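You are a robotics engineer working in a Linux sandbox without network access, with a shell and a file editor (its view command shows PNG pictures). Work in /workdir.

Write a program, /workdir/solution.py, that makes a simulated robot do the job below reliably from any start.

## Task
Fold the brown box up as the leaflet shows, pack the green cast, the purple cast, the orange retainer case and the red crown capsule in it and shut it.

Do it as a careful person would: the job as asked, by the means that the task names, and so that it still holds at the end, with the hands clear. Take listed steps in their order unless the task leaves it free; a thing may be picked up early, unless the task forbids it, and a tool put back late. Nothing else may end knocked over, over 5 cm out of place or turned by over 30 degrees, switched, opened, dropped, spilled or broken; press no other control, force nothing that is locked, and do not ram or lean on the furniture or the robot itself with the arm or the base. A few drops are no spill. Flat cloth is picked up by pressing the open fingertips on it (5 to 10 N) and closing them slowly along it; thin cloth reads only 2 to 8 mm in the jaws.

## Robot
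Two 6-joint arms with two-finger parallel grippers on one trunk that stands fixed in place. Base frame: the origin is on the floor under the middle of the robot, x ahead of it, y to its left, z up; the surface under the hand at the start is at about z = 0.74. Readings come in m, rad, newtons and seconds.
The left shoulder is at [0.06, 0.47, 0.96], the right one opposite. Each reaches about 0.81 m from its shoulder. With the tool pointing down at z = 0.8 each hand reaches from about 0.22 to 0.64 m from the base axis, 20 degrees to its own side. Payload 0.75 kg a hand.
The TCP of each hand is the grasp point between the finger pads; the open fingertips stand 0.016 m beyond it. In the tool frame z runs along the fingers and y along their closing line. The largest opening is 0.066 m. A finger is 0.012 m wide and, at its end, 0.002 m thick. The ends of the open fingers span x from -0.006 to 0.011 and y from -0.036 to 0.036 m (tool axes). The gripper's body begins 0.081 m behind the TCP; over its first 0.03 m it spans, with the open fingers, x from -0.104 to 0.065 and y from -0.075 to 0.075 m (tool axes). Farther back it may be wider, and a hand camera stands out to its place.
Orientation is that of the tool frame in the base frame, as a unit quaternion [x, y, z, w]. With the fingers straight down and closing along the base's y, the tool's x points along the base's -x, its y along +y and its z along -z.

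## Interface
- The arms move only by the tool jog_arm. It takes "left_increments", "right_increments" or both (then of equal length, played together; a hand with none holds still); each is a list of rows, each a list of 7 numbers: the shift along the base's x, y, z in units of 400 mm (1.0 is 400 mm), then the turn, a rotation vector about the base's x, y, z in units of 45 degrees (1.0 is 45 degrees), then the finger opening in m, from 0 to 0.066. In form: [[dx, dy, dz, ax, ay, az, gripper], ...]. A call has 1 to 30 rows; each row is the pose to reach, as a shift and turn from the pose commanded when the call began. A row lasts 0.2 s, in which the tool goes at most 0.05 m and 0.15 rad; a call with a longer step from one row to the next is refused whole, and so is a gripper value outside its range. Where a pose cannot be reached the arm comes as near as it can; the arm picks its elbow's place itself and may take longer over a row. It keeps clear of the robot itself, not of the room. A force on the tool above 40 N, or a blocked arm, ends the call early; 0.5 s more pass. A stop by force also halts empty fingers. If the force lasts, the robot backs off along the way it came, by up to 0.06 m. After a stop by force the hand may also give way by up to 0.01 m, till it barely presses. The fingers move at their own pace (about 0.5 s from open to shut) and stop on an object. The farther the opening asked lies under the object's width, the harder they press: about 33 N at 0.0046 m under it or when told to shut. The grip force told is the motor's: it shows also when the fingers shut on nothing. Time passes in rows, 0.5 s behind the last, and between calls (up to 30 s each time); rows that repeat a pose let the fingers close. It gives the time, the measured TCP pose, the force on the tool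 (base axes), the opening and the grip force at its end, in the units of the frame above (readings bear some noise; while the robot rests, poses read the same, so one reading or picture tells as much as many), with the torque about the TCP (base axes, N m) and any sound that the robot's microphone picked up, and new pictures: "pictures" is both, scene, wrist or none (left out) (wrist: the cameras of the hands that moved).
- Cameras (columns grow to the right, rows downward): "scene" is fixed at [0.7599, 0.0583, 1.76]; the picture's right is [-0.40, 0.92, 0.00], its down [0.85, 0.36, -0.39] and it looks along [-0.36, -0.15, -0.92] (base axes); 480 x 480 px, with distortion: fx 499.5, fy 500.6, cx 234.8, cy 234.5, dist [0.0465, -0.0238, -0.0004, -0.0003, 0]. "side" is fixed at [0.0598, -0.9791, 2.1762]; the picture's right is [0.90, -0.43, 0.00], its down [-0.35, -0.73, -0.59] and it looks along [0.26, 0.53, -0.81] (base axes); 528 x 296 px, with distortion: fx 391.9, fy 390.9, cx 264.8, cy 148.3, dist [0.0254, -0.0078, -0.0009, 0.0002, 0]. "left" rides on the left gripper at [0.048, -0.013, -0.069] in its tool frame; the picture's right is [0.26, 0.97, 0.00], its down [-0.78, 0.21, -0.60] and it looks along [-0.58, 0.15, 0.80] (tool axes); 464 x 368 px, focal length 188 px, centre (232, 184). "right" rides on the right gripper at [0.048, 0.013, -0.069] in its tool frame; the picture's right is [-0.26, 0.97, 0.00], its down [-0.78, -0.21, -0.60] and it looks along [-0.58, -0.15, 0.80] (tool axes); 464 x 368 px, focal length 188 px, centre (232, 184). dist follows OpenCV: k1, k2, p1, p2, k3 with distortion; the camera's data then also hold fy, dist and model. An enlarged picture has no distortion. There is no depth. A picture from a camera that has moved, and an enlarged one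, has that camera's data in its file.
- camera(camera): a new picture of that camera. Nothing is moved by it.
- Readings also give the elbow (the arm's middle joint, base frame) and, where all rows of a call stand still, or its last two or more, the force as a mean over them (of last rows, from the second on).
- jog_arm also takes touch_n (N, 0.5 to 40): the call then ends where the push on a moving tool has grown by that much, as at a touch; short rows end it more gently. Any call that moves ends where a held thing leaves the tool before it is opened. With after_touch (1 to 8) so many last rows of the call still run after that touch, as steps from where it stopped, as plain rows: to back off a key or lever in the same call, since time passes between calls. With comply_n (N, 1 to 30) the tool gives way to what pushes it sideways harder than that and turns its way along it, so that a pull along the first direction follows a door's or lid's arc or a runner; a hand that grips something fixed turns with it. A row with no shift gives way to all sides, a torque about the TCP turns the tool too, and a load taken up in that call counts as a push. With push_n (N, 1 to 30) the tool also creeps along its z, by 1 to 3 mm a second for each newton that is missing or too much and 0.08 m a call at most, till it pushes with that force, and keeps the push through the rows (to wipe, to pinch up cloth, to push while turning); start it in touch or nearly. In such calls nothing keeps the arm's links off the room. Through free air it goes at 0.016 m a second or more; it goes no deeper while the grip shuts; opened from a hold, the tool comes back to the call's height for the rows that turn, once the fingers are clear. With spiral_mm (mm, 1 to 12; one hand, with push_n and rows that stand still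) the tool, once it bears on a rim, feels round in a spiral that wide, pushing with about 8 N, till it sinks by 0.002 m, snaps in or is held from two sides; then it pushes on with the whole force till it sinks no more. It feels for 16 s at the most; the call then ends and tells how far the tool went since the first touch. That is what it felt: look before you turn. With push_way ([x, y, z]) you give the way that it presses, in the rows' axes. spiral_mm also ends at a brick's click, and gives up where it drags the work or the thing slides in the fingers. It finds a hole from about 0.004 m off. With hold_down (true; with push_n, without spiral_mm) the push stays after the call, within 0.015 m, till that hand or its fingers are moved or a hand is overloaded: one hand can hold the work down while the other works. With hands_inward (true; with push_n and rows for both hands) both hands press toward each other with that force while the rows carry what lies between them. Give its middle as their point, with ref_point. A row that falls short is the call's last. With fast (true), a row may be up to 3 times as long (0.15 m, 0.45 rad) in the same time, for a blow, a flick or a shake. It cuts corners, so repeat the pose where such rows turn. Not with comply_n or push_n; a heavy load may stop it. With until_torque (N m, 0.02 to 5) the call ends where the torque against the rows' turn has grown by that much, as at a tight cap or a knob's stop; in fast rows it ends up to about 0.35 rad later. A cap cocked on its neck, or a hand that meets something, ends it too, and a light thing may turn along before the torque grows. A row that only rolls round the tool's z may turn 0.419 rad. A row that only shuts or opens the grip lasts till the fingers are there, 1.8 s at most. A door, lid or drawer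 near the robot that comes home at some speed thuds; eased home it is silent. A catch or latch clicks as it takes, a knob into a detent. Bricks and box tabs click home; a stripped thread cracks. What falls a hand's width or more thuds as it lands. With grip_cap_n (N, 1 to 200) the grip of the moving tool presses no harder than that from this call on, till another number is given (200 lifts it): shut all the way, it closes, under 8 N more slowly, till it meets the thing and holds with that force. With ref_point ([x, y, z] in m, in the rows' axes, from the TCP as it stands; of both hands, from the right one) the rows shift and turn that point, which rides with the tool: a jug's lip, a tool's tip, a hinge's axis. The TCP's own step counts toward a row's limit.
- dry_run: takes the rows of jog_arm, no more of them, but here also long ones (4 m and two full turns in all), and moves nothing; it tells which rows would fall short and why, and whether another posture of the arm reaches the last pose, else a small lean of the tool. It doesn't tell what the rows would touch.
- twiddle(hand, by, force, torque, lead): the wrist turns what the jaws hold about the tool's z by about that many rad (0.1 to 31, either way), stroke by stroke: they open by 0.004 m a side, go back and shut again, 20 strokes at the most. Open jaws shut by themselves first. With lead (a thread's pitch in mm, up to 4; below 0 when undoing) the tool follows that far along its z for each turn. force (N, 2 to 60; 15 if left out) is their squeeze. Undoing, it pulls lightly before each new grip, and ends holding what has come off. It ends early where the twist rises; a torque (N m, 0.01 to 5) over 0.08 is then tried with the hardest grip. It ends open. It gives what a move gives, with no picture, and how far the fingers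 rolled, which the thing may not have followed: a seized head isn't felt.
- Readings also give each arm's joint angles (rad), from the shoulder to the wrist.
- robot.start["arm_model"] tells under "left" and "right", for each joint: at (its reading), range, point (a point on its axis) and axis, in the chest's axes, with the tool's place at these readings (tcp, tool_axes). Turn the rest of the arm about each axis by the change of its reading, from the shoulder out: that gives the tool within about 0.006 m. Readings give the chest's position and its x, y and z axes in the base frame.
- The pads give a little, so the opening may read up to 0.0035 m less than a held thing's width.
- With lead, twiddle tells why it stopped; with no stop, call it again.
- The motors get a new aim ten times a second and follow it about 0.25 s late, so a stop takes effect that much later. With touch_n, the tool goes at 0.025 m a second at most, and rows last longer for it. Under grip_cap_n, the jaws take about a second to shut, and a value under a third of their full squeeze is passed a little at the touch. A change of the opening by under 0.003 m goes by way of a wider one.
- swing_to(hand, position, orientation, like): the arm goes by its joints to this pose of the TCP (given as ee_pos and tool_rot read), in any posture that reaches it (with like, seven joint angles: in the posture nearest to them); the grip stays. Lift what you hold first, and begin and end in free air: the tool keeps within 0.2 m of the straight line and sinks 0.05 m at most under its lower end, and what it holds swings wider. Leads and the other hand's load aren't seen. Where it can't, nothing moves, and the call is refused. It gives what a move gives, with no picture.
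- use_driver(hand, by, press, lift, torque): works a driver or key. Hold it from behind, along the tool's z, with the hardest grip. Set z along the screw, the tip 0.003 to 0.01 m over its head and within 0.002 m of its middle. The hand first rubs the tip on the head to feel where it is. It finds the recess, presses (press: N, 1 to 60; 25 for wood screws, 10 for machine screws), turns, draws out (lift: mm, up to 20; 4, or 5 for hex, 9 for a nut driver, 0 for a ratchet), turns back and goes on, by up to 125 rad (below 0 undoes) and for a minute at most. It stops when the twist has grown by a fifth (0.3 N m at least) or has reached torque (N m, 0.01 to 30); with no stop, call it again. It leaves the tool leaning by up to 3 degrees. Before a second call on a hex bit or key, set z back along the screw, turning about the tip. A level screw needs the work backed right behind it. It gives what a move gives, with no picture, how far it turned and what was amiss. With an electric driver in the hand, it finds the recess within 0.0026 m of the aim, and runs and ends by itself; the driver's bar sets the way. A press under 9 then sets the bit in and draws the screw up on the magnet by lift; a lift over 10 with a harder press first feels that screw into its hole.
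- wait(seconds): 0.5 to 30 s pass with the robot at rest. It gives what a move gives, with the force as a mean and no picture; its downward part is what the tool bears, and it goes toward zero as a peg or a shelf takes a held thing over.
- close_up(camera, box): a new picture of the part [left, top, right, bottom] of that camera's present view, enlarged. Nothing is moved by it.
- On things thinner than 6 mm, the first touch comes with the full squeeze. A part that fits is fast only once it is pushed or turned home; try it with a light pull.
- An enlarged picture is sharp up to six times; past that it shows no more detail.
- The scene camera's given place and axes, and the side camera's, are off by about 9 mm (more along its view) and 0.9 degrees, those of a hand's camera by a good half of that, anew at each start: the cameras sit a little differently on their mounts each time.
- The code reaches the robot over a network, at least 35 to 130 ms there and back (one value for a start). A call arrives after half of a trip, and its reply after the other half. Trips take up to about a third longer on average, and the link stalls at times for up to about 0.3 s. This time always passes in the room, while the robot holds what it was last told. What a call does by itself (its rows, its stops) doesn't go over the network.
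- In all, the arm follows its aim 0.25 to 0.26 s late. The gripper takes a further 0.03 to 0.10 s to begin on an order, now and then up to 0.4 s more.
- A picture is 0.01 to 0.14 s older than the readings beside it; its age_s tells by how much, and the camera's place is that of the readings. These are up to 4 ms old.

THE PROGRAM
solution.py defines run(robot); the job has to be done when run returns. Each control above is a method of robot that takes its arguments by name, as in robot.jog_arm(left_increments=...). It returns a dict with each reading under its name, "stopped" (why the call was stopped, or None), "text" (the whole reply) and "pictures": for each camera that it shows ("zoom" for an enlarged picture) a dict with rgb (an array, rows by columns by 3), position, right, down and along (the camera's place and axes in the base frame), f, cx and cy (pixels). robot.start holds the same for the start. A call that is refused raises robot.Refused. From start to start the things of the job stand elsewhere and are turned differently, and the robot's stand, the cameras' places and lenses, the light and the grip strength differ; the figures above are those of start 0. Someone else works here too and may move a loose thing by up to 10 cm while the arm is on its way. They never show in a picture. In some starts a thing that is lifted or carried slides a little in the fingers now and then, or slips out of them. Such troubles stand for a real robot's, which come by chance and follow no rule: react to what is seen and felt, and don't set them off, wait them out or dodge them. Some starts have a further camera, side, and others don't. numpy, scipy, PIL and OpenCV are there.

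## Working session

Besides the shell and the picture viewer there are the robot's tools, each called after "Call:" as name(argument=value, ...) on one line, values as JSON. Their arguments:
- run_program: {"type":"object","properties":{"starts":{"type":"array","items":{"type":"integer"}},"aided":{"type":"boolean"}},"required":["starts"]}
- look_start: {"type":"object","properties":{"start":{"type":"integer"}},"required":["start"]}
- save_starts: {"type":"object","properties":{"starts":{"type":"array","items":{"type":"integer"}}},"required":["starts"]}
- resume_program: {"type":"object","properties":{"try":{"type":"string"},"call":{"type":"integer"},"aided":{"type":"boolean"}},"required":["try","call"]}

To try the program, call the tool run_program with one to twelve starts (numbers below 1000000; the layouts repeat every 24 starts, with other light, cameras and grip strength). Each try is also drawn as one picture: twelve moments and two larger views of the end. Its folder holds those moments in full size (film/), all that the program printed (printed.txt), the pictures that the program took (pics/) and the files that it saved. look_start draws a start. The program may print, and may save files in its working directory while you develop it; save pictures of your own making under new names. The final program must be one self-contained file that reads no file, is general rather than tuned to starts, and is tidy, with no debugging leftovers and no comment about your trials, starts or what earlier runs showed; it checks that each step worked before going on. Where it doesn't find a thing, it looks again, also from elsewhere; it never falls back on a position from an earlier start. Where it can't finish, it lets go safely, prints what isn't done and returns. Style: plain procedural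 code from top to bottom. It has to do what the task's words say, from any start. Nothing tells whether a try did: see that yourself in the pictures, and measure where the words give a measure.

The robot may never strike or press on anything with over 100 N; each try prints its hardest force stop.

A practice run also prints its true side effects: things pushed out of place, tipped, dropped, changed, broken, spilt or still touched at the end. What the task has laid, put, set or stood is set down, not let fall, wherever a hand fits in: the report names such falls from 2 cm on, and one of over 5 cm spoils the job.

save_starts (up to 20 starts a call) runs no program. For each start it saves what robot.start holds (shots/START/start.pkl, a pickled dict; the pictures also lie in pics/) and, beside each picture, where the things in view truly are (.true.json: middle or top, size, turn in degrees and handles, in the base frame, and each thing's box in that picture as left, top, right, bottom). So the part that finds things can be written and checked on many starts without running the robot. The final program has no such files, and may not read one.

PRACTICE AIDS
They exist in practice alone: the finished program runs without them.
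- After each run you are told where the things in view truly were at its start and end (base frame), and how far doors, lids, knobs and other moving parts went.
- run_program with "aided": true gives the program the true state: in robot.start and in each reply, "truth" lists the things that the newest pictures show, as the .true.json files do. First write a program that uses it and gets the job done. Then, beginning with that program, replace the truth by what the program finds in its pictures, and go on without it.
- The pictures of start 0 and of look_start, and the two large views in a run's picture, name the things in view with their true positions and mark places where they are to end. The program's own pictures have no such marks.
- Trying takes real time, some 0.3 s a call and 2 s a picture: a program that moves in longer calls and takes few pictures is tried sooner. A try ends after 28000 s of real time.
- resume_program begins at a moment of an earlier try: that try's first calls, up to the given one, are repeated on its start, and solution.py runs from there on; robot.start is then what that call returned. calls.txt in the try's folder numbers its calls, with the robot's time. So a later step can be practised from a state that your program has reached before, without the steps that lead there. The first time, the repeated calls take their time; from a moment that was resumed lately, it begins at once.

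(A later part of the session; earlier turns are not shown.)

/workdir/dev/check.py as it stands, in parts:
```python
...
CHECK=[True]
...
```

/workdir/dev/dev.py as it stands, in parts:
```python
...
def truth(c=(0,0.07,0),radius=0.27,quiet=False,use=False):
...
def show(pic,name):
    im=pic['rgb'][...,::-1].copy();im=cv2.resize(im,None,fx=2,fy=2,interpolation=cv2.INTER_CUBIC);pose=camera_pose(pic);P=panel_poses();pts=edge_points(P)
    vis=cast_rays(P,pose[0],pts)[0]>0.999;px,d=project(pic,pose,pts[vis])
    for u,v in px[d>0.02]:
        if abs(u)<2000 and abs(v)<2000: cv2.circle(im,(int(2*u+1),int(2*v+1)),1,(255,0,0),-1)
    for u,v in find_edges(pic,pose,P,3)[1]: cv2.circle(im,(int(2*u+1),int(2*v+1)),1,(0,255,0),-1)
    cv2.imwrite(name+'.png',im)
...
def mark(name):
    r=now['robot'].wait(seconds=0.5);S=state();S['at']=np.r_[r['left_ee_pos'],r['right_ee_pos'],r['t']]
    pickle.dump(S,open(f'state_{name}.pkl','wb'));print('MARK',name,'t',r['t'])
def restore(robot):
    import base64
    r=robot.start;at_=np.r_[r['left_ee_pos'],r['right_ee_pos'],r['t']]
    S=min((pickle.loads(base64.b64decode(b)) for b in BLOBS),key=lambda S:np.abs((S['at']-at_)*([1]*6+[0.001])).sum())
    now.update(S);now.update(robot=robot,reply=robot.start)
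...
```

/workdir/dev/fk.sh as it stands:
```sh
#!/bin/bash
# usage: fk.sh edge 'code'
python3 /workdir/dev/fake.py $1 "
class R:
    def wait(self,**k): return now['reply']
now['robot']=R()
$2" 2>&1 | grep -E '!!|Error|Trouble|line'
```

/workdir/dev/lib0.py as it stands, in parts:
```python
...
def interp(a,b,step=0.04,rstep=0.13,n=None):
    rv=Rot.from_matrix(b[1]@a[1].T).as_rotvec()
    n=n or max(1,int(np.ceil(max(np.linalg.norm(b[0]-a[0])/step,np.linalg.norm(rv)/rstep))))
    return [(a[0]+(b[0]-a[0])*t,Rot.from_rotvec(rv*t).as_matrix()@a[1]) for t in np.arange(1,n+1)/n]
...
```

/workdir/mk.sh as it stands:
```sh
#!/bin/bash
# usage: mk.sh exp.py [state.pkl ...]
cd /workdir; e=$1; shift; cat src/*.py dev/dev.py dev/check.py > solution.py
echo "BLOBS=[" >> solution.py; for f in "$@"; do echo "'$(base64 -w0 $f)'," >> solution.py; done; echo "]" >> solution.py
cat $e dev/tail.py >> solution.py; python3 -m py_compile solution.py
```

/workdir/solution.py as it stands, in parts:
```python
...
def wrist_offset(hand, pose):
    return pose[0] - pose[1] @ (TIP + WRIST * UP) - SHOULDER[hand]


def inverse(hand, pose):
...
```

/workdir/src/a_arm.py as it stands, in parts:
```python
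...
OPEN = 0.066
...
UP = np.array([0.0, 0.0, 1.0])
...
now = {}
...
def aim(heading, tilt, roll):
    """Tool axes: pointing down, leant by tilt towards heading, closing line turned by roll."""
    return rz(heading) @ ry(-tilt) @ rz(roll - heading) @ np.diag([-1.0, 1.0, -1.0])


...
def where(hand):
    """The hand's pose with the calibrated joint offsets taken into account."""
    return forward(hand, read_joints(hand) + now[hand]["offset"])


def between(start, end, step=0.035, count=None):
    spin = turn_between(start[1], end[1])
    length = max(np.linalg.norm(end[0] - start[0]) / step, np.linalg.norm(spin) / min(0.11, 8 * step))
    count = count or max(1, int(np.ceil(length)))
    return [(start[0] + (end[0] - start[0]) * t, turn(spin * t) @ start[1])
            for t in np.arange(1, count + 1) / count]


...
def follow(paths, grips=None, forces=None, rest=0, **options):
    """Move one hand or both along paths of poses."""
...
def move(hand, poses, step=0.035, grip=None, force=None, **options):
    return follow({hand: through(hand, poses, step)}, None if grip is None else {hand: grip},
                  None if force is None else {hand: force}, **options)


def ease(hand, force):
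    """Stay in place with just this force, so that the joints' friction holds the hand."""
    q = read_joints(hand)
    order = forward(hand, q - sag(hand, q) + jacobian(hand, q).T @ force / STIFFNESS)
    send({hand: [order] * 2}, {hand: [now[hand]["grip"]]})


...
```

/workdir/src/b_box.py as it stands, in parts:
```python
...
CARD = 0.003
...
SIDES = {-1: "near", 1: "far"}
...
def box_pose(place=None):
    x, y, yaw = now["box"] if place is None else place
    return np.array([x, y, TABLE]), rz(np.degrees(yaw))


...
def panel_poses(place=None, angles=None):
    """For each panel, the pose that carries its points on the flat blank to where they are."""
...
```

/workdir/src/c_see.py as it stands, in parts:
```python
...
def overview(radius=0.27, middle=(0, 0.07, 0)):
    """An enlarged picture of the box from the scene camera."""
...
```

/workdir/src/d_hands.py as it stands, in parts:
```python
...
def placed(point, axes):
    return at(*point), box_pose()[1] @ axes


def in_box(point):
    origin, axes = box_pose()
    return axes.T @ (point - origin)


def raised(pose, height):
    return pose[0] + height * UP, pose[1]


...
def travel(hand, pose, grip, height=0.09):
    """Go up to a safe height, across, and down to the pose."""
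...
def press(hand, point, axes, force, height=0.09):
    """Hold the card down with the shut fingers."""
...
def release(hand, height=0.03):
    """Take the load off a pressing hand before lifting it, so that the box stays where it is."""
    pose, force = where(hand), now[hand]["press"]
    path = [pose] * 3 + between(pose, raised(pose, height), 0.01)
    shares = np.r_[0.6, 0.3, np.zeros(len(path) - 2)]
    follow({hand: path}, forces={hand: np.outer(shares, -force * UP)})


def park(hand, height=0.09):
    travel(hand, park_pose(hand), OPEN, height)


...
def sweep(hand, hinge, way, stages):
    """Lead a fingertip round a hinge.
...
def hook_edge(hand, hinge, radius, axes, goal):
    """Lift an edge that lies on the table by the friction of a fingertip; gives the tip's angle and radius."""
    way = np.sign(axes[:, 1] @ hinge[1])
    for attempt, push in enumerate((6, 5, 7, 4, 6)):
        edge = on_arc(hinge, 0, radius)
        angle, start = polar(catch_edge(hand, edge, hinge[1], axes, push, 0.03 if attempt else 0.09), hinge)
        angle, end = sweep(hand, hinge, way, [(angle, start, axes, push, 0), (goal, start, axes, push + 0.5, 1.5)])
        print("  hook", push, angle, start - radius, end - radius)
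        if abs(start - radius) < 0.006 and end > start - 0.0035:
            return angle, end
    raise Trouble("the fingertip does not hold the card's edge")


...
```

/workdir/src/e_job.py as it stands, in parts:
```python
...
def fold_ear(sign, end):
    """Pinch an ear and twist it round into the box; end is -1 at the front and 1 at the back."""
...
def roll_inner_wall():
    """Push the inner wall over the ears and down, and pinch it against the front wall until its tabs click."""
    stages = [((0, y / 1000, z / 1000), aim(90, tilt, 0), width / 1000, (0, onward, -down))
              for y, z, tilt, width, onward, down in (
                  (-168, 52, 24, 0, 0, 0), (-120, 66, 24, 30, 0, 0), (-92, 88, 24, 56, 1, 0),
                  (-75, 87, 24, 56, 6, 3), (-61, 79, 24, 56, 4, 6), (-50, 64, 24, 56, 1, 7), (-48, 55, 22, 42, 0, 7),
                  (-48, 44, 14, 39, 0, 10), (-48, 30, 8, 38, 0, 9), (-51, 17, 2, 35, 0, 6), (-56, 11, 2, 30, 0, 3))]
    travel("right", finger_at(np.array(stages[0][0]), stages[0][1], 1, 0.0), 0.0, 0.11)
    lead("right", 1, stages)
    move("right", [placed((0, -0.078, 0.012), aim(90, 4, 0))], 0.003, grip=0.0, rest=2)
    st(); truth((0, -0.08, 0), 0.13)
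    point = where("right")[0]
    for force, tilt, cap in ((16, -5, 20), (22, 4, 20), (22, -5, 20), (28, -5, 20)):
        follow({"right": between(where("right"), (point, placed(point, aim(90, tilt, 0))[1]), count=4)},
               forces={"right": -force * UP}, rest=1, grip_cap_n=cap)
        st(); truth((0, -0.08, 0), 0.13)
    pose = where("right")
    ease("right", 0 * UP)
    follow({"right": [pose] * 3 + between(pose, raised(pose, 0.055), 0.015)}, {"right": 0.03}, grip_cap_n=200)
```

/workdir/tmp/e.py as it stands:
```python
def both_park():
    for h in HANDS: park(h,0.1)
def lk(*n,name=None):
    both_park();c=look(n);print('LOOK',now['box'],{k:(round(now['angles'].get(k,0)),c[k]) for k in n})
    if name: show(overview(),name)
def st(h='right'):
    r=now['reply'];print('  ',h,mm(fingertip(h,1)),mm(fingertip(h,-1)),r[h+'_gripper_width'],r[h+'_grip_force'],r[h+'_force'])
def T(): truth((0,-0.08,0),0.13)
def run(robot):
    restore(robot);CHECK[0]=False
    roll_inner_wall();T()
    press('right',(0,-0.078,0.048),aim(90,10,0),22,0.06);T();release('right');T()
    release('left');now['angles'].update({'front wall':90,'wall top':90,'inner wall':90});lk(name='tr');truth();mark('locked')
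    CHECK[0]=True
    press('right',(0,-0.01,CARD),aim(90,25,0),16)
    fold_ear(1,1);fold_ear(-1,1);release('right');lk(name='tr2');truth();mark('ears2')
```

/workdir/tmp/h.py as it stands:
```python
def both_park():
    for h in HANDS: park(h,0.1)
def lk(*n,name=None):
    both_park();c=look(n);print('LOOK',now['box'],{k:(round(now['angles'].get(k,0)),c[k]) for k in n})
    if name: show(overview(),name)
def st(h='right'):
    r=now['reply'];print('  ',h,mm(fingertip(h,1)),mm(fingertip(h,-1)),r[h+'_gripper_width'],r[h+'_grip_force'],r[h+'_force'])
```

```bash
cd /workdir && cat >> src/d_hands.py <<'EOF'


def on_panel(grip, angles=None):
    """The pose of a hand that holds a panel; grip is its name, and a point and tool axes on the flat blank."""
    origin, axes = panel_poses(angles=angles)[grip[0]]
    return origin + axes @ np.array(grip[1]), axes @ grip[2]


def backed(pose, distance):
    return pose[0] - distance * pose[1][:, 2], pose[1]


def pinch(hand, grip, opening, height=0.09):
    """Come along a panel from beyond its edge and shut the fingers on it."""
    pose = on_panel(grip)
    travel(hand, backed(pose, 0.05), opening, height)
    move(hand, [pose], 0.012)
    follow({hand: [pose] * 3}, {hand: 0.0})
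    print("pinched", now["reply"][hand + "_gripper_width"], now["reply"][hand + "_grip_force"])


def carry(hand, grip, goal, step=5, force=None):
    """Turn hinges to the goal's angles with the hand that holds a panel."""
    start = {name: now["angles"].get(name, 0) for name in goal}
    count = 1 + int(max(abs(goal[name] - start[name]) for name in goal) / step)
    path = [on_panel(grip, {name: start[name] + (goal[name] - start[name]) * t for name in goal})
            for t in np.arange(1, count + 1) / count]
    follow({hand: path}, forces=None if force is None else {hand: force})
    now["angles"].update(goal)


def let_go(hand, opening, distance=0.05):
    pose = where(hand)
    follow({hand: [pose] * 3 + between(pose, backed(pose, distance), 0.015)}, {hand: opening})


def tool_axes(along, closing):
    along = np.array(along) / np.linalg.norm(along)
    return np.stack([np.cross(closing, along), closing, along], 1)
EOF
python3 - <<'EOF'
s=open('/workdir/src/e_job.py').read()
i=s.index('    pose = where("right")\n    ease("right", 0 * UP)')
s=s[:i]+'''    ease("right", -10 * UP)
    now["angles"].update({"front wall": 90, "wall top": 90, "inner wall": 90, "far front ear": 90, "near front ear": 90})


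def tow_box(goal):
    """Slide the box to a new place with the right hand, which has hold of the front wall."""
    point, axes = where("right")
    point, axes = in_box(point), box_pose()[1].T @ axes
    now["box"] = np.array(goal, float)
    move("right", [placed(point, axes)], 0.008, force=-1 * UP, grip_cap_n=200)
    ease("right", -14 * UP)


def raise_back_wall():
    """Lift the lid by the edge of its flap until the back wall stands against the ears."""
    low = aim(-90, 20, 0)
    hinge, way = (np.array([0, 0.0816, 0.0015]), Y, UP), np.sign(low[:, 1] @ Y)
    angle, radius = hook_edge("left", hinge, 0.2366, low, 6)
    print(sweep("left", hinge, way, [(angle, radius, low, 6, 1), (15, 0.233, low, 5, 2), (35, 0.228, low, 2, 2), (55, 0.212, low, 0, 2)])); truth()
    now["angles"].update({"back wall": 44, "lid": 11, "flap": 2})
    grip = "flap", (0, 0.292, CARD / 2), tool_axes(-Y, UP)
    move("left", [on_panel(grip)], 0.008, grip=0.0, rest=2); truth()
    carry("left", grip, {"back wall": 91, "lid": 13}, 3); truth()
    now["robot"].wait(seconds=10)
    carry("left", grip, {"back wall": 54, "lid": 2, "flap": 0}, 4); truth()
    let_go("left", 0.05); truth()


def fold_wing(sign):
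    name = SIDES[sign] + " wing"
    grip = name, (0.108 * sign, 0.245, CARD / 2), tool_axes(-Y - 0.6 * sign * X, UP)
    pinch("left", grip, OPEN, 0.26); truth()
    for angle in (40, 90, 130, 155):
        carry("left", grip, {name: angle}); truth()
    now["robot"].wait(seconds=12); truth()
    carry("left", grip, {name: 92}, 7)
    let_go("left", 0.03); truth()


def fold_flap():
    grip = "flap", (0, 0.29, CARD / 2), tool_axes(-Y, UP)
    pinch("left", grip, OPEN, 0.26); truth()
    carry("left", grip, {"flap": 50, "lid": 8, "back wall": 35}, 4); truth()
    carry("left", grip, {"flap": 100, "lid": 8, "back wall": 25}, 4); truth()
    now["robot"].wait(seconds=6)
    carry("left", grip, {"flap": 55, "lid": 2, "back wall": 50}, 5); truth()
    let_go("left", 0.04); truth()
'''
open('/workdir/src/e_job.py','w').write(s)
EOF
./mk.sh tmp/e.py runs/030_start3/state_front.pkl;  dev/fk.sh 0.3 "now['box']=np.array([0.387,-0.03,0.]);now['angles'].update({'front wall':90,'wall top':90,'inner wall':90,'far side':89,'near side':89,'far front ear':90,'near front ear':90})
travel('right',placed((0,-0.078,0.012),aim(90,0,0)),0.008)
fold_ear(1,1);fold_ear(-1,1);raise_back_wall();fold_wing(1);fold_wing(-1);fold_flap()"
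```

```text
  !! right travel<<module><<module> reach 0.497 pitch 1.37 roll 0.83 lift 0.93 finger/front wall 2 finger/inner wall 2
  !! left fold_ear<<module><<module> reach 0.521 pitch 1.04 roll 2.78 lift 1.03 dummy/other rail -15 dummy/other cam 2 dummy/other motor -12 dummy/other fingers -12
  !! left fold_ear<<module><<module> reach 0.520 pitch 1.04 roll 1.10 lift 1.02 dummy/other rail -15 dummy/other motor -2 dummy/other fingers -2
  !! left move<raise_back_wall<<module> reach 0.448 pitch 1.01 roll 3.07 lift 0.45 finger/flap 2
  !! left carry<raise_back_wall<<module> reach 0.642 pitch 2.09 roll 2.94 lift 1.25 
  !! left carry<raise_back_wall<<module> reach 0.617 pitch 2.05 roll 3.06 lift 1.22 
  !! left let_go<raise_back_wall<<module> reach 0.398 pitch 0.99 roll 3.06 lift 0.37 
  !! left travel<pinch<fold_wing reach 0.612 pitch 2.02 roll 2.97 lift 1.38 
  !! left move<pinch<fold_wing reach 0.602 pitch 1.93 roll 2.88 lift 1.29 
  !! left carry<fold_wing<<module> reach 0.603 pitch 1.92 roll 3.12 lift 1.31 
  !! left carry<fold_wing<<module> reach 0.599 pitch 1.85 roll 2.84 lift 1.22 
  !! left carry<fold_wing<<module> reach 0.457 pitch 0.73 roll 1.76 lift 0.59 rail/flap 0 finger/lid -1 finger/flap -1
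  !! left carry<fold_wing<<module> reach 0.544 pitch 1.33 roll 2.21 lift 0.85 rail/flap -0 finger/lid -1 finger/flap -1
  !! left travel<pinch<fold_wing reach 0.582 pitch 1.69 roll 3.10 lift 0.84 
  !! left carry<fold_wing<<module> reach 0.468 pitch 1.35 roll 0.31 lift 0.66 rail/flap -0 finger/lid -1 finger/flap -1
  !! left carry<fold_wing<<module> reach 0.468 pitch 1.35 roll 0.62 lift 0.65 rail/flap 1 finger/lid -1 finger/flap -1
  !! left travel<pinch<fold_flap reach 0.486 pitch 1.45 roll 3.02 lift 0.41 
  !! left move<pinch<fold_flap reach 0.396 pitch 0.96 roll 3.06 lift 0.37 
  !! left pinch<fold_flap<<module> reach 0.394 pitch 0.86 roll 3.06 lift 0.37 finger/flap 2
  !! left carry<fold_flap<<module> reach 0.450 pitch 1.17 roll 2.99 lift 0.54 finger/flap -1
  !! left carry<fold_flap<<module> reach 0.519 pitch 1.73 roll 2.38 lift 0.94 finger/flap -1
```

```bash
cd /workdir && python3 - <<'EOF'
s=open('/workdir/src/e_job.py').read()
i=s.index('    ease("right", -10 * UP)')
s=s[:i]+'''    ease("right", -2 * UP)
    let_go("right", 0.03, 0.055)
    now["angles"].update({"front wall": 90, "wall top": 90, "inner wall": 90, "far front ear": 90, "near front ear": 90})


def raise_back_wall():
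    """Lift the lid by the edge of its flap until the back wall stands against the ears."""
    low, high = aim(-90, 20, 0), aim(-90, 32, 0)
    hinge, way = (np.array([0, 0.0816, 0.0015]), Y, UP), np.sign(low[:, 1] @ Y)
    angle, radius = hook_edge("left", hinge, 0.2366, low, 6)
    print(sweep("left", hinge, way, [(angle, radius, low, 6, 1), (15, 0.233, low, 5, 2), (35, 0.229, low, 2, 2), (60, 0.218, high, 0, 2)])); truth()
    print(sweep("left", hinge, way, [(60, 0.218, high, 0, 2), (90, 0.216, high, 0, 2)])); truth()
    print(sweep("left", hinge, way, [(90, 0.216, high, 0, 2), (104, 0.216, high, 0, 2)])); truth()
    now["robot"].wait(seconds=10); truth()
    sweep("left", hinge, way, [(104, 0.216, high, 0, 1), (52, 0.225, high, 0, 0), (46, 0.27, high, 0, 0)]); truth()
    now["angles"].update({"back wall": 52, "lid": 2})


def fold_wing(sign):
    name = SIDES[sign] + " wing"
    grip = name, (0.108 * sign, 0.245, CARD / 2), tool_axes(-Y - 0.6 * sign * X, FLIP[sign] * UP)
    pinch("left", grip, OPEN, 0.26); truth()
    for angle in (40, 90, 130, 155):
        carry("left", grip, {name: angle}); truth()
    now["robot"].wait(seconds=12); truth()
    carry("left", grip, {name: 92}, 7)
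    let_go("left", 0.03); truth()


def fold_flap():
    grip = "flap", (0, 0.29, CARD / 2), tool_axes(-Y, -UP)
    pinch("left", grip, OPEN, 0.26); truth()
    carry("left", grip, {"flap": 50, "lid": 8, "back wall": 35}, 4); truth()
    carry("left", grip, {"flap": 100, "lid": 8, "back wall": 25}, 4); truth()
    now["robot"].wait(seconds=6)
    carry("left", grip, {"flap": 55, "lid": 2, "back wall": 50}, 5); truth()
    let_go("left", 0.04); truth()
FLIP={1:-1,-1:-1}
'''
open('/workdir/src/e_job.py','w').write(s)
EOF
./mk.sh tmp/e.py runs/030_start3/state_front.pkl;  dev/fk.sh 0.3 "now['box']=np.array([0.395,0.03,0.]);now['angles'].update({'front wall':90,'wall top':90,'inner wall':90,'far side':89,'near side':89,'far front ear':90,'near front ear':90})
press('right',(0,-0.078,0.048),aim(90,35,0),20)
fold_ear(1,1);fold_ear(-1,1);release('right');press('right',(0,-0.01,CARD),aim(90,25,0),24);raise_back_wall();fold_wing(1);fold_wing(-1);fold_flap()
for sign in (1,-1):
  for fl in (1,-1):
    name=SIDES[sign]+' wing';g=name,(0.108*sign,0.245,CARD/2),tool_axes(-Y-0.6*sign*X,fl*UP)
    print('!!',sign,fl,[inverse('left',on_panel(g,{name:a}))[3:].round(2) for a in (0,50,100,155)])
"
```

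```text
  !! left travel<pinch<fold_wing reach 0.604 pitch 2.04 roll 0.25 lift 1.33 
  !! left move<pinch<fold_wing reach 0.599 pitch 1.97 roll 0.20 lift 1.27 
  !! left carry<fold_wing<<module> reach 0.418 pitch 0.61 roll 2.00 lift 0.49 rail/flap -0 finger/lid -1 finger/flap -1
  !! left carry<fold_wing<<module> reach 0.512 pitch 1.22 roll 1.82 lift 0.74 rail/flap 1 finger/lid -1 finger/flap -1
  !! left move<pinch<fold_wing reach 0.202 pitch 0.19 roll 3.05 lift 0.05 
  !! left carry<fold_wing<<module> reach 0.288 pitch 0.48 roll 2.95 lift 0.11 
  !! left carry<fold_wing<<module> reach 0.427 pitch 1.34 roll 2.82 lift 0.56 rail/flap 0 finger/lid -1 finger/flap -1
  !! left carry<fold_wing<<module> reach 0.427 pitch 1.32 roll 2.77 lift 0.55 rail/flap -0 finger/lid -1 finger/flap -1
  !! left pinch<fold_flap<<module> reach 0.376 pitch 0.94 roll 0.14 lift 0.35 finger/flap 2
  !! left carry<fold_flap<<module> reach 0.427 pitch 1.13 roll 0.60 lift 0.46 finger/flap -1
  !! left carry<fold_flap<<module> reach 0.484 pitch 1.60 roll 0.93 lift 0.83 finger/flap -1
!! 1 1 [array([-0.71,  1.77,  3.1 ]), array([-0.34,  1.63, -2.55]), array([-0.07,  1.06, -1.94]), array([-0.24,  0.27, -0.94])]
!! 1 -1 [array([-0.71,  1.78, -0.06]), array([-0.34,  1.65,  0.58]), array([-0.07,  1.07,  1.19]), array([-0.21,  0.26,  2.16])]
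!! -1 1 [array([ 2.84,  0.26, -0.77]), array([0.28, 0.54, 0.99]), array([-0.18,  1.03,  0.78]), array([-0.58,  1.33,  0.37])]
!! -1 -1 [array([2.91, 0.24, 2.33]), array([ 0.27,  0.53, -2.12]), array([-0.18,  1.03, -2.35]), array([-0.58,  1.32, -2.76])]
```

```bash
cd /workdir && cat > tmp/t.py <<'EOF'
import sys;sys.path.insert(0,'/workdir')
import solution as s,numpy as np
from solution import *
now['angles']={'back wall':52,'lid':2}
for x,y,yaw in ((0.385,0.03,0),(0.385,-0.02,0),(0.4,0.0,0),(0.385,0.0,-15),(0.385,0.0,-25),(0.385,0.0,15),(0.385,-0.04,-15)):
  now['box']=np.array([x,y,np.radians(yaw)])
  for b in (0.3,0.6):
   out=[]
   for sign,fl in ((1,-1),(-1,1)):
    name=SIDES[sign]+' wing';g=name,(0.108*sign,0.245,CARD/2),tool_axes(-Y-b*sign*X,fl*UP)
    P=[backed(on_panel(g),0.05)]+[on_panel(g,{name:a}) for a in range(0,156,5)]
    Q=np.array([inverse('left',p) for p in P]);r=[np.linalg.norm(wrist_offset('left',p)) for p in P]
    out.append('r %.2f-%.3f q3 %.1f..%.1f pitch %.2f-%.2f roll %.1f..%.1f'%(min(r),max(r),Q[:,3].min(),Q[:,3].max(),Q[:,4].min(),Q[:,4].max(),Q[:,5].min(),Q[:,5].max()))
   print(x,y,yaw,b,' | '.join(out))
EOF
python3 tmp/t.py
```

```text
0.385 0.03 0 0.3 r 0.39-0.538 q3 -0.7..-0.3 pitch 0.55-1.52 roll -0.0..2.6 | r 0.21-0.374 q3 -1.3..-0.3 pitch 0.22-1.05 roll -3.1..3.0
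0.385 0.03 0 0.6 r 0.36-0.594 q3 -0.7..0.1 pitch 0.29-1.95 roll -0.2..2.0 | r 0.18-0.424 q3 -0.6..2.4 pitch 0.19-1.32 roll -0.4..0.9
0.385 -0.02 0 0.3 r 0.41-0.550 q3 -0.7..-0.3 pitch 0.53-1.50 roll -0.1..2.4 | r 0.24-0.400 q3 -1.2..-0.2 pitch 0.14-1.02 roll -3.0..2.8
0.385 -0.02 0 0.6 r 0.39-0.607 q3 -0.8..0.2 pitch 0.34-2.02 roll -0.4..1.7 | r 0.22-0.452 q3 -0.6..2.1 pitch 0.26-1.32 roll -0.2..0.8
0.4 0.0 0 0.3 r 0.41-0.559 q3 -0.7..-0.3 pitch 0.56-1.55 roll -0.1..2.5 | r 0.24-0.401 q3 -1.2..-0.2 pitch 0.20-1.05 roll -2.9..3.1
0.4 0.0 0 0.6 r 0.39-0.616 q3 -0.8..0.1 pitch 0.33-2.05 roll -0.3..1.9 | r 0.21-0.452 q3 -0.6..2.3 pitch 0.19-1.35 roll -0.3..0.9
0.385 0.0 -15 0.3 r 0.47-0.635 q3 -0.7..-0.3 pitch 0.78-1.96 roll -0.2..2.8 | r 0.28-0.450 q3 -1.1..-0.4 pitch 0.52-1.28 roll -3.1..3.0
0.385 0.0 -15 0.6 r 0.43-0.692 q3 -0.7..-0.0 pitch 0.45-2.16 roll -0.2..2.5 | r 0.22-0.498 q3 -2.0..0.0 pitch 0.14-1.57 roll -3.0..2.7
0.385 0.0 -25 0.3 r 0.51-0.692 q3 -0.7..-0.3 pitch 0.97-2.02 roll -0.1..2.9 | r 0.33-0.495 q3 -1.0..-0.4 pitch 0.71-1.45 roll -3.0..3.1
0.385 0.0 -25 0.6 r 0.47-0.747 q3 -0.7..-0.1 pitch 0.60-2.22 roll -0.1..2.8 | r 0.26-0.539 q3 -1.5..-0.1 pitch 0.36-1.74 roll -2.9..3.0
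0.385 0.0 15 0.3 r 0.35-0.460 q3 -0.8..-0.2 pitch 0.34-1.19 roll -0.1..1.9 | r 0.24-0.356 q3 -0.8..1.3 pitch 0.26-0.77 roll 0.1..0.8
0.385 0.0 15 0.6 r 0.35-0.512 q3 -0.8..0.7 pitch 0.41-1.51 roll -0.1..0.9 | r 0.25-0.408 q3 -0.7..1.4 pitch 0.61-1.08 roll 0.1..0.4
0.385 -0.04 -15 0.3 r 0.49-0.649 q3 -0.7..-0.3 pitch 0.78-1.92 roll -0.2..2.7 | r 0.30-0.470 q3 -1.1..-0.4 pitch 0.46-1.28 roll -3.0..3.1
0.385 -0.04 -15 0.6 r 0.45-0.707 q3 -0.7..-0.0 pitch 0.47-2.12 roll -0.2..2.4 | r 0.24-0.519 q3 -2.1..0.1 pitch 0.10-1.59 roll -2.6..2.8
```

```bash
cd /workdir && cat > tmp/t.py <<'EOF'
import sys;sys.path.insert(0,'/workdir')
import solution as s,numpy as np
from solution import *
now['angles']={'back wall':52,'lid':2}
for x,y,yaw in ((0.385,0.03,0),(0.385,-0.02,0),(0.4,0.0,0),(0.385,0.0,-6),(0.385,0.0,6)):
  now['box']=np.array([x,y,np.radians(yaw)])
  for b0,b1,a0,a1 in ((0,0.6,30,120),(-0.1,0.6,50,130)):
   out=[]
   for sign,fl in ((1,-1),(-1,1),(-1,-1)):
    name=SIDES[sign]+' wing';g=lambda a:(name,(0.108*sign,0.245,CARD/2),tool_axes(-Y-np.interp(a,[a0,a1],[b0,b1])*sign*X,fl*UP))
    P=[backed(on_panel(g(0)),0.05)]+[on_panel(g(a),{name:a}) for a in range(0,156,5)]
    Q=np.array([inverse('left',p) for p in P]);r=[np.linalg.norm(wrist_offset('left',p)) for p in P]
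    out.append('r %.2f-%.3f q3 %.1f..%.1f p %.2f-%.2f roll %.1f..%.1f'%(min(r),max(r),Q[:,3].min(),Q[:,3].max(),Q[:,4].min(),Q[:,4].max(),Q[:,5].min(),Q[:,5].max()))
   print(x,y,yaw,b0,' | '.join(out))
EOF
python3 tmp/t.py
```

```text
0.385 0.03 0 0 r 0.36-0.498 q3 -0.7..0.1 p 0.29-1.17 roll 0.1..2.0 | r 0.27-0.424 q3 -1.0..-0.2 p 0.55-1.32 roll -3.1..3.1 | r 0.27-0.419 q3 -1.0..-0.2 p 0.56-1.32 roll -2.8..0.2
0.385 0.03 0 -0.1 r 0.36-0.476 q3 -0.9..0.1 p 0.29-1.04 roll 0.1..2.0 | r 0.28-0.424 q3 -1.0..-0.3 p 0.64-1.32 roll -3.1..3.1 | r 0.29-0.419 q3 -1.0..-0.3 p 0.64-1.32 roll -2.8..0.2
0.385 -0.02 0 0 r 0.39-0.521 q3 -0.7..0.2 p 0.34-1.19 roll -0.0..1.7 | r 0.29-0.452 q3 -1.0..-0.2 p 0.51-1.32 roll -3.1..3.1 | r 0.30-0.446 q3 -1.0..-0.2 p 0.51-1.31 roll -2.9..0.1
0.385 -0.02 0 -0.1 r 0.39-0.498 q3 -0.8..0.2 p 0.34-1.04 roll -0.0..1.7 | r 0.31-0.452 q3 -1.1..-0.3 p 0.59-1.32 roll -3.1..3.1 | r 0.31-0.446 q3 -1.1..-0.3 p 0.59-1.31 roll -2.9..0.1
0.4 0.0 0 0 r 0.39-0.524 q3 -0.7..0.1 p 0.33-1.21 roll 0.0..1.9 | r 0.29-0.452 q3 -1.0..-0.2 p 0.55-1.35 roll -3.1..3.1 | r 0.30-0.446 q3 -1.0..-0.2 p 0.55-1.34 roll -2.9..0.1
0.4 0.0 0 -0.1 r 0.39-0.502 q3 -0.8..0.1 p 0.33-1.07 roll 0.0..1.9 | r 0.31-0.452 q3 -1.0..-0.3 p 0.63-1.35 roll -3.1..3.1 | r 0.31-0.446 q3 -1.0..-0.3 p 0.63-1.34 roll -2.9..0.1
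0.385 0.0 -6 0 r 0.40-0.538 q3 -0.7..0.0 p 0.35-1.29 roll 0.0..2.2 | r 0.30-0.461 q3 -0.9..-0.2 p 0.63-1.42 roll -3.1..3.1 | r 0.31-0.456 q3 -0.9..-0.2 p 0.63-1.41 roll -2.8..0.2
0.385 0.0 -6 -0.1 r 0.40-0.515 q3 -0.8..0.0 p 0.35-1.15 roll 0.1..2.2 | r 0.32-0.461 q3 -1.0..-0.3 p 0.72-1.42 roll -3.1..3.1 | r 0.32-0.456 q3 -1.0..-0.3 p 0.72-1.41 roll -2.8..0.2
0.385 0.0 6 0 r 0.37-0.485 q3 -0.8..0.4 p 0.33-1.08 roll -0.0..1.4 | r 0.27-0.423 q3 -1.0..-0.2 p 0.42-1.22 roll 0.2..3.1 | r 0.27-0.417 q3 -1.0..-0.2 p 0.42-1.22 roll -3.0..-0.0
0.385 0.0 6 -0.1 r 0.37-0.463 q3 -0.9..0.4 p 0.33-0.94 roll -0.0..1.4 | r 0.28-0.423 q3 -1.1..-0.3 p 0.49-1.22 roll -3.1..3.1 | r 0.28-0.417 q3 -1.1..-0.3 p 0.49-1.22 roll -3.0..0.0
```

```bash
cd /workdir && python3 - <<'EOF'
s=open('/workdir/src/e_job.py').read()
i=s.index('def fold_wing');j=s.index('def fold_flap')
s=s[:i]+'''def fold_wing(sign):
    name = SIDES[sign] + " wing"

    def grip(angle):
        return name, (0.109 * sign, 0.245, CARD / 2), tool_axes(-Y - np.interp(angle, [30, 120], [0, 0.6]) * sign * X, -UP)

    pinch("left", grip(0), OPEN, 0.26); truth()
    for a, b in ((0, 40), (40, 90), (90, 130), (130, 155)):
        follow({"left": [on_panel(grip(angle), {name: angle}) for angle in np.arange(a + 5, b + 1, 5)]}); truth(); print(now["reply"]["left_gripper_width"])
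    now["robot"].wait(seconds=12); truth()
    follow({"left": [on_panel(grip(angle), {name: angle}) for angle in np.arange(148, 90, -7)]})
    let_go("left", 0.03); truth()
    now["angles"][name] = 90


'''+s[j:].replace("FLIP={1:-1,-1:-1}\n","")
open('/workdir/src/e_job.py','w').write(s)
EOF
cat tmp/h.py > tmp/e.py; cat >> tmp/e.py <<'EOF'
def T(): truth((0,-0.08,0),0.13)
def run(robot):
    restore(robot);CHECK[0]=False
    roll_inner_wall();T()
    release('left');lk(name='tr');truth();mark('locked')
    CHECK[0]=True
    press('right',(0,-0.078,0.048),aim(90,35,0),20);T()
    fold_ear(1,1);fold_ear(-1,1);release('right');lk(name='tr2');truth();mark('ears2')
    press('right',(0,-0.01,CARD),aim(90,25,0),24);raise_back_wall();park('left',0.26);show(overview(),'tr3');mark('back')
    fold_wing(1);fold_wing(-1);mark('wings');fold_flap();release('right');park('left',0.26);park('right');show(overview(),'tr4');truth();mark('flap')
EOF
./mk.sh tmp/e.py runs/030_start3/state_front.pkl
```

```text
(no output)
```

Call:
resume_program(try="030_start3", call=202, aided=true)

```text
start 3: the program ran to its end; ended at 638 s after 77 calls; force stops 0; side effects: post box is still touched; picture: runs/033_start3/film.png
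truly, at the start (base frame, m): brown box middle [0.308, -0.007, 0.741], turned 0.0 degrees; green cast middle [0.351, -0.233, 0.758], turned -85.0 degrees; brown box inside top [0.308, -0.006, 0.743], turned 0.0 degrees; purple cast middle [0.46, -0.308, 0.758], turned -85.0 degrees; orange retainer case middle [0.454, -0.222, 0.757], turned -85.0 degrees; red crown capsule middle [0.361, -0.322, 0.755], turned -85.0 degrees; brown box left side middle [0.194, -0.006, 0.741], turned to 0.0 degrees (shut 90.0, open 0.0); brown box front wall middle [0.307, -0.112, 0.741], turned to -0.0 degrees (shut 90.0, open 0.0); brown box back wall middle [0.309, 0.097, 0.741], turned to -0.0 degrees (shut 90.0, open 0.0); brown box wall top middle [0.307, -0.137, 0.741], turned to -0.0 degrees (shut 90.0, open 0.0); brown box right side middle [0.422, -0.008, 0.741], turned to 0.0 degrees (shut 90.0, open 0.0); brown box left back ear middle [0.195, 0.097, 0.741], turned to 0.0 degrees (shut 90.0, open 0.0); brown box left front ear middle [0.193, -0.113, 0.741], turned to -0.0 degrees (shut 90.0, open 0.0); brown box inner wall middle [0.307, -0.163, 0.741], turned to 0.0 degrees (shut 90.0, open 0.0); brown box right back ear middle [0.423, 0.095, 0.741], turned to 0.0 degrees (shut 90.0, open 0.0); brown box right front ear middle [0.421, -0.115, 0.741], turned to -0.0 degrees (shut 90.0, open 0.0)
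truly, at the end (base frame, m): brown box middle [0.389, 0.026, 0.741], turned -2.0 degrees; green cast middle [0.351, -0.234, 0.758], turned -85.0 degrees; brown box inside top [0.389, 0.027, 0.743], turned -2.0 degrees; purple cast middle [0.46, -0.308, 0.758], turned -85.0 degrees; orange retainer case middle [0.453, -0.222, 0.757], turned -85.0 degrees; red crown capsule middle [0.361, -0.322, 0.755], turned -85.0 degrees; brown box lid flap middle [0.402, 0.323, 0.742], turned to 0.4 degrees (shut 90.0, open 0.0); brown box inner wall middle [0.386, -0.049, 0.765], turned to 95.1 degrees (shut 90.0, open 0.0); brown box front wall middle [0.386, -0.056, 0.764], turned to 89.4 degrees (shut 90.0, open 0.0); brown box wall top middle [0.386, -0.053, 0.787], turned to 83.9 degrees (shut 90.0, open 0.0); brown box right front ear middle [0.449, -0.055, 0.764], turned to 89.6 degrees (shut 90.0, open 0.0); brown box left front ear middle [0.323, -0.05, 0.764], turned to 89.6 degrees (shut 90.0, open 0.0); brown box right side middle [0.481, 0.022, 0.764], turned to 89.0 degrees (shut 90.0, open 0.0); brown box lid middle [0.398, 0.229, 0.742], turned to -0.2 degrees (shut 90.0, open 0.0); brown box left side middle [0.298, 0.029, 0.764], turned to 89.7 degrees (shut 90.0, open 0.0); brown box right back ear middle [0.459, 0.106, 0.764], turned to 79.6 degrees (shut 90.0, open 0.0)
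truly, parts that move: brown box left side turns from 90 (shut) to 0 (open) degrees: 0 at the start, 0 to 90.2 on the way, 89.7 at the end; brown box front wall turns from 90 (shut) to 0 (open) degrees: -0 at the start, -0 to 90.8 on the way, 89.4 at the end; brown box back wall turns from 90 (shut) to 0 (open) degrees: -0 at the start, -1.1 to 0.3 on the way, 0.2 at the end; brown box wall top turns from 90 (shut) to 0 (open) degrees: -0 at the start, -0 to 97.2 on the way, 83.9 at the end; brown box right side turns from 90 (shut) to 0 (open) degrees: 0 at the start, 0 to 90.2 on the way, 89 at the end; brown box left back ear turns from 90 (shut) to 0 (open) degrees: 0 at the start, -17.4 to 139.7 on the way, 83.3 at the end; brown box left front ear turns from 90 (shut) to 0 (open) degrees: -0 at the start, -0 to 94.1 on the way, 89.6 at the end; brown box inner wall turns from 90 (shut) to 0 (open) degrees: 0 at the start, 0 to 109.4 on the way, 95.1 at the end
TROUBLE the fingertip does not hold the card's edge
```

```bash
cd /workdir && cat runs/033_start3/log.txt
```

```text
   right [ -2.4 -70.2  12.4] [ -2.4 -82.6  11.6] 0.0125 29.5 [6.6, 8.9, -3.0]
      T ([0.39, 0.03, 0.741], -2.0, 0) iw=102 fw=89 wt=71 ffe=90 nfe=90 fs=90 fbe=-15 ns=90 nbe=-17
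   right [ -2.1 -72.8   8.8] [ -2.1 -83.3   9.8] 0.0105 15.2 [2.4, 2.1, 20.7]
      T ([0.39, 0.03, 0.741], -2.0, 0) iw=109 fw=90 wt=69 ffe=90 nfe=90 fs=90 fbe=-15 ns=90 nbe=-17
   >> heard: click, click
   right [ -3.1 -74.1   3.6] [ -3.1 -83.1   3.1] 0.009 16.9 [15.4, 17.9, 10.3]
      T ([0.39, 0.03, 0.741], -2.0, 0) fw=90 iw=100 wt=80 ffe=90 nfe=90 fs=90 fbe=-15 ns=90 nbe=-17
   right [ -3.3 -74.4   1.8] [ -3.3 -83.4   2.7] 0.009 16.9 [-4.0, -8.1, 20.2]
      T ([0.39, 0.03, 0.741], -2.0, 0) fw=90 iw=100 wt=80 nfe=90 ffe=90 fs=90 fbe=-15 ns=90 nbe=-17
   right [ -3.4 -74.5   2. ] [ -3.4 -83.5   2.9] 0.009 17.4 [-1.4, -3.6, 12.9]
      T ([0.39, 0.03, 0.741], -2.0, 0) fw=90 iw=100 wt=80 nfe=90 ffe=90 fs=90 fbe=-15 ns=90 nbe=-17
      T ([0.39, 0.03, 0.741], -2.0, 0) wt=80 iw=99 fw=89 ffe=90 nfe=90 fs=90 fbe=-15 ns=90 nbe=-17
LOOK [ 0.3869  0.0273 -0.0388] {}
      T ([0.391, 0.029, 0.741], -2.0, 0) nbe=-17
MARK locked t 514.3
      T ([0.391, 0.029, 0.742], -2.0, 1) wt=80 fw=89 iw=99 ffe=90 nfe=90 fs=90 ns=90 fbe=-15 nbe=-17
pinched 0.002
      T ([0.39, 0.028, 0.742], -2.0, 0) fbe=133 wt=83 fw=89 iw=96 fs=88 ffe=90 nfe=90 ns=90
pinched 0.002
      T ([0.391, 0.028, 0.742], -2.0, 0) nbe=139 wt=84 fw=90 iw=95 ns=89 ffe=90 nfe=90 fs=89 fbe=80
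LOOK [ 0.3868  0.0256 -0.0454] {}
      T ([0.39, 0.027, 0.742], -2.0, 0) nbe=83
MARK ears2 t 602.4
  hook 6 7.518 -0.0098 -0.0163
  hook 5 7.3506 -0.0086 -0.0153
  hook 7 7.7841 -0.0103 -0.018
  hook 4 7.0991 -0.0066 -0.0116
  hook 6 7.6131 -0.0088 -0.0149
TROUBLE the fingertip does not hold the card's edge
```

View /workdir/runs/033_start3/film.png

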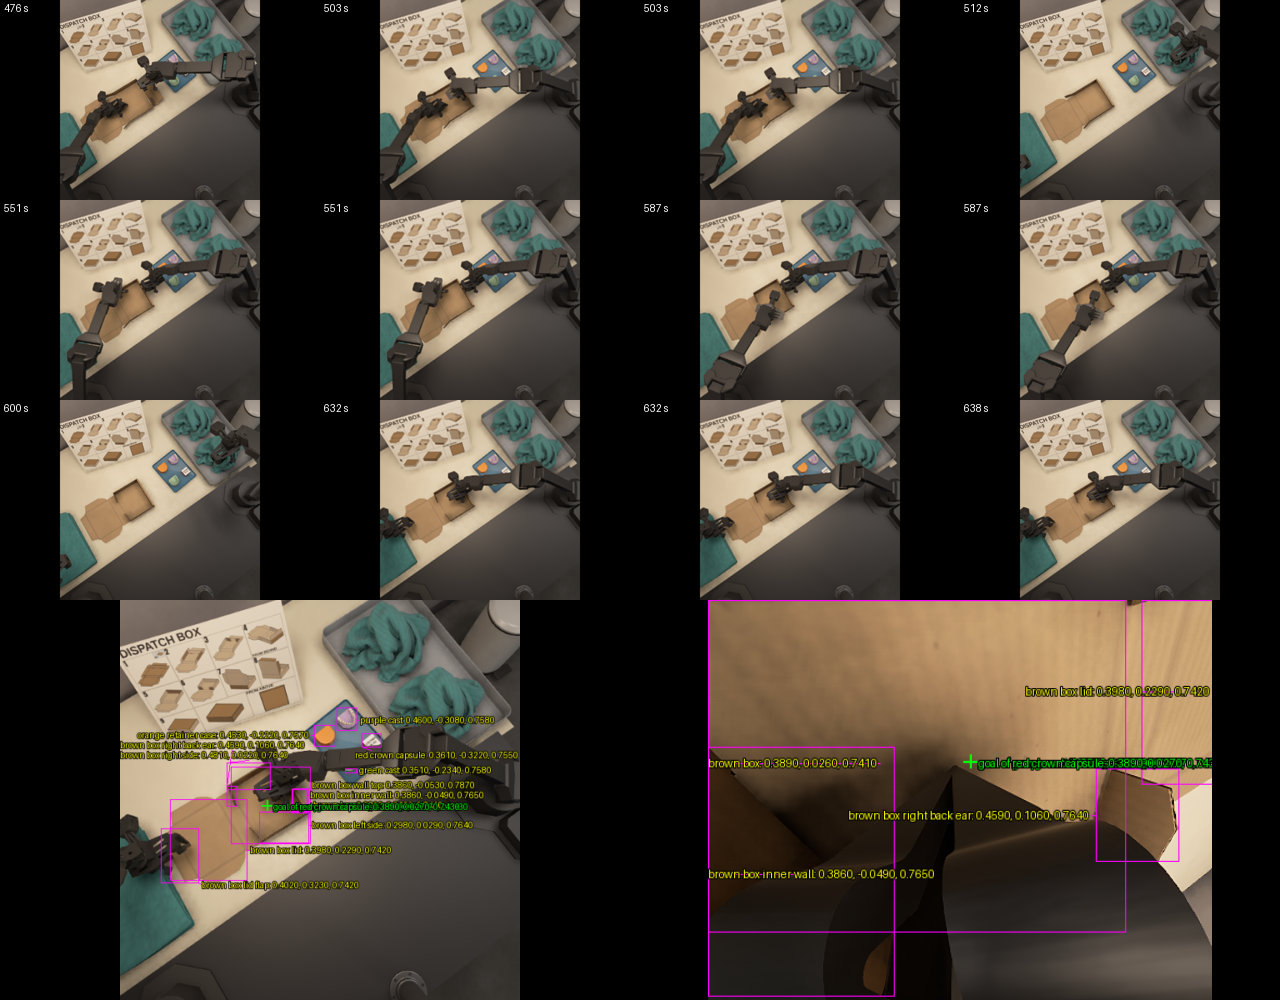

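```bash
cd /workdir && grep -n "602.4\|514.3" runs/033_start3/calls.txt; ls runs/033_start3/film
```

```text
226:226 514.3 s wait
256:256 602.4 s wait
00_476s.png
01_503s.png
02_503s.png
03_512s.png
04_551s.png
05_551s.png
06_587s.png
07_587s.png
08_600s.png
09_632s.png
10_632s.png
11_638s.png
```

```bash
cd /workdir && python3 - <<'EOF'
s=open('/workdir/src/e_job.py').read()
i=s.index('    point = where("right")[0]\n    for force, tilt, cap');j=s.index('def raise_back_wall')
s=s[:i]+'''    point = where("right")[0]
    for force, tilt, cap in ((16, -5, 20), (22, 4, 20), (22, -5, 20), (28, -5, 26)):
        follow({"right": between(where("right"), (point, placed(point, aim(90, tilt, 0))[1]), count=4)},
               forces={"right": -force * UP}, rest=1, grip_cap_n=cap)
        st(); truth((0, -0.08, 0), 0.13)
        if "click" in now["reply"]["text"]:
            break
    ease("right", -5 * UP)
    now["angles"].update({"front wall": 90, "wall top": 85, "inner wall": 95, "far front ear": 90, "near front ear": 90})


def tow_box(x, y, yaw):
    """Slide the box to a new place with the right hand, which has hold of the front wall."""
    point, axes = in_box(where("right")[0]), aim(90, 0, 0)
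    now["box"] = np.array([x, y, np.radians(yaw)])
    move("right", [raised(where("right"), 0.003), raised(placed(point, axes), 0.003), placed(point, axes)], 0.008, grip_cap_n=200)
    let_go("right", 0.03, 0.055)


'''+s[j:]
open('/workdir/src/e_job.py','w').write(s)
s=open('/workdir/src/d_hands.py').read()
s=s.replace('''        print("  hook", push, angle, start - radius, end - radius)''','''        print("  hook", push, first, angle, start - radius, end - radius)''').replace('''        angle, end = sweep(hand, hinge, way, [(angle, start''','''        first = np.radians(angle) * start + 0.0015
        angle, end = sweep(hand, hinge, way, [(angle, start''')
open('/workdir/src/d_hands.py','w').write(s)
EOF
cat tmp/h.py > tmp/e.py; cat >> tmp/e.py <<'EOF'
def T(): truth((0,-0.08,0),0.13)
def run(robot):
    restore(robot);CHECK[0]=False
    roll_inner_wall();T()
    release('left');tow_box(now['box'][0],-0.025,-3);lk(name='tr');truth();mark('locked')
    CHECK[0]=True
    press('right',(0,-0.078,0.048),aim(90,35,0),24);T()
    fold_ear(1,1);fold_ear(-1,1);release('right');lk(name='tr2');truth();mark('ears2')
    press('right',(0,-0.01,CARD),aim(90,25,0),24);raise_back_wall();park('left',0.26);show(overview(),'tr3');mark('back')
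    fold_wing(1);fold_wing(-1);mark('wings');fold_flap();release('right');park('left',0.26);park('right');show(overview(),'tr4');truth();mark('flap')
EOF
./mk.sh tmp/e.py runs/030_start3/state_front.pkl
```

```text
(no output)
```

Call:
resume_program(try="030_start3", call=202, aided=true)

```text
start 3: the program ran to its end; ended at 770 s after 136 calls; force stops 0; side effects: none; picture: runs/034_start3/film.png
truly, at the start (base frame, m): brown box middle [0.308, -0.007, 0.741], turned 0.0 degrees; green cast middle [0.351, -0.233, 0.758], turned -85.0 degrees; brown box inside top [0.308, -0.006, 0.743], turned 0.0 degrees; purple cast middle [0.46, -0.308, 0.758], turned -85.0 degrees; orange retainer case middle [0.454, -0.222, 0.757], turned -85.0 degrees; red crown capsule middle [0.361, -0.322, 0.755], turned -85.0 degrees; brown box left side middle [0.194, -0.006, 0.741], turned to 0.0 degrees (shut 90.0, open 0.0); brown box front wall middle [0.307, -0.112, 0.741], turned to -0.0 degrees (shut 90.0, open 0.0); brown box back wall middle [0.309, 0.097, 0.741], turned to -0.0 degrees (shut 90.0, open 0.0); brown box wall top middle [0.307, -0.137, 0.741], turned to -0.0 degrees (shut 90.0, open 0.0); brown box right side middle [0.422, -0.008, 0.741], turned to 0.0 degrees (shut 90.0, open 0.0); brown box left back ear middle [0.195, 0.097, 0.741], turned to 0.0 degrees (shut 90.0, open 0.0); brown box left front ear middle [0.193, -0.113, 0.741], turned to -0.0 degrees (shut 90.0, open 0.0); brown box inner wall middle [0.307, -0.163, 0.741], turned to 0.0 degrees (shut 90.0, open 0.0); brown box right back ear middle [0.423, 0.095, 0.741], turned to 0.0 degrees (shut 90.0, open 0.0); brown box right front ear middle [0.421, -0.115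, 0.741], turned to -0.0 degrees (shut 90.0, open 0.0)
truly, at the end (base frame, m): brown box middle [0.387, -0.024, 0.741], turned -3.0 degrees; green cast middle [0.351, -0.234, 0.758], turned -85.0 degrees; brown box inside top [0.388, -0.023, 0.743], turned -3.0 degrees; purple cast middle [0.46, -0.308, 0.758], turned -85.0 degrees; orange retainer case middle [0.453, -0.222, 0.757], turned -85.0 degrees; red crown capsule middle [0.361, -0.322, 0.755], turned -85.0 degrees; teal t-shirt middle [0.336, -0.55, 0.785], its own corners (two of the hem, then the upper outer ends) [[0.38, -0.414, 0.746], [0.354, -0.55, 0.745], [0.259, -0.464, 0.747], [0.415, -0.48, 0.745]], the middle of its top edge [0.327, -0.69, 0.753], 13% lying open; folded teal t-shirt middle [0.399, 0.511, 0.769], turned -90.0 degrees; folded teal t-shirt middle [0.407, 0.507, 0.749], turned -91.0 degrees; dispatch tray middle [0.406, -0.271, 0.746], turned -85.0 degrees; brown box lid flap middle [0.404, 0.273, 0.742], turned to 1.0 degrees (shut 90.0, open 0.0); grey laundry basket middle [0.465, -0.55, 0.765], turned -90.0 degrees; brown box left lid wing middle [0.295, 0.187, 0.742], turned to 0.9 degrees (shut 90.0, open 0.0); brown box lid middle [0.399, 0.178, 0.742], turned to -0.2 degrees (shut 90.0, open 0.0); brown box wall top middle [0.383, -0.103, 0.787], turned to 83.0 degrees (shut 90.0, open 0.0); brown box left front ear middle [0.32, -0.099, 0.764], turned to 89.6 degrees (shut 90.0, open 0.0)
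truly, parts that move: brown box left side turns from 90 (shut) to 0 (open) degrees: 0 at the start, 0 to 90.2 on the way, 89.1 at the end; brown box front wall turns from 90 (shut) to 0 (open) degrees: -0 at the start, -0 to 90.7 on the way, 89.4 at the end; brown box back wall turns from 90 (shut) to 0 (open) degrees: -0 at the start, -0.8 to 0.3 on the way, 0.2 at the end; brown box wall top turns from 90 (shut) to 0 (open) degrees: -0 at the start, -0 to 97.4 on the way, 83 at the end; brown box right side turns from 90 (shut) to 0 (open) degrees: 0 at the start, 0 to 91.7 on the way, 91.5 at the end; brown box left back ear turns from 90 (shut) to 0 (open) degrees: 0 at the start, -17.4 to 139.2 on the way, 82.8 at the end; brown box left front ear turns from 90 (shut) to 0 (open) degrees: -0 at the start, -0 to 93.9 on the way, 89.6 at the end; brown box inner wall turns from 90 (shut) to 0 (open) degrees: 0 at the start, 0 to 108.9 on the way, 96.1 at the end
```

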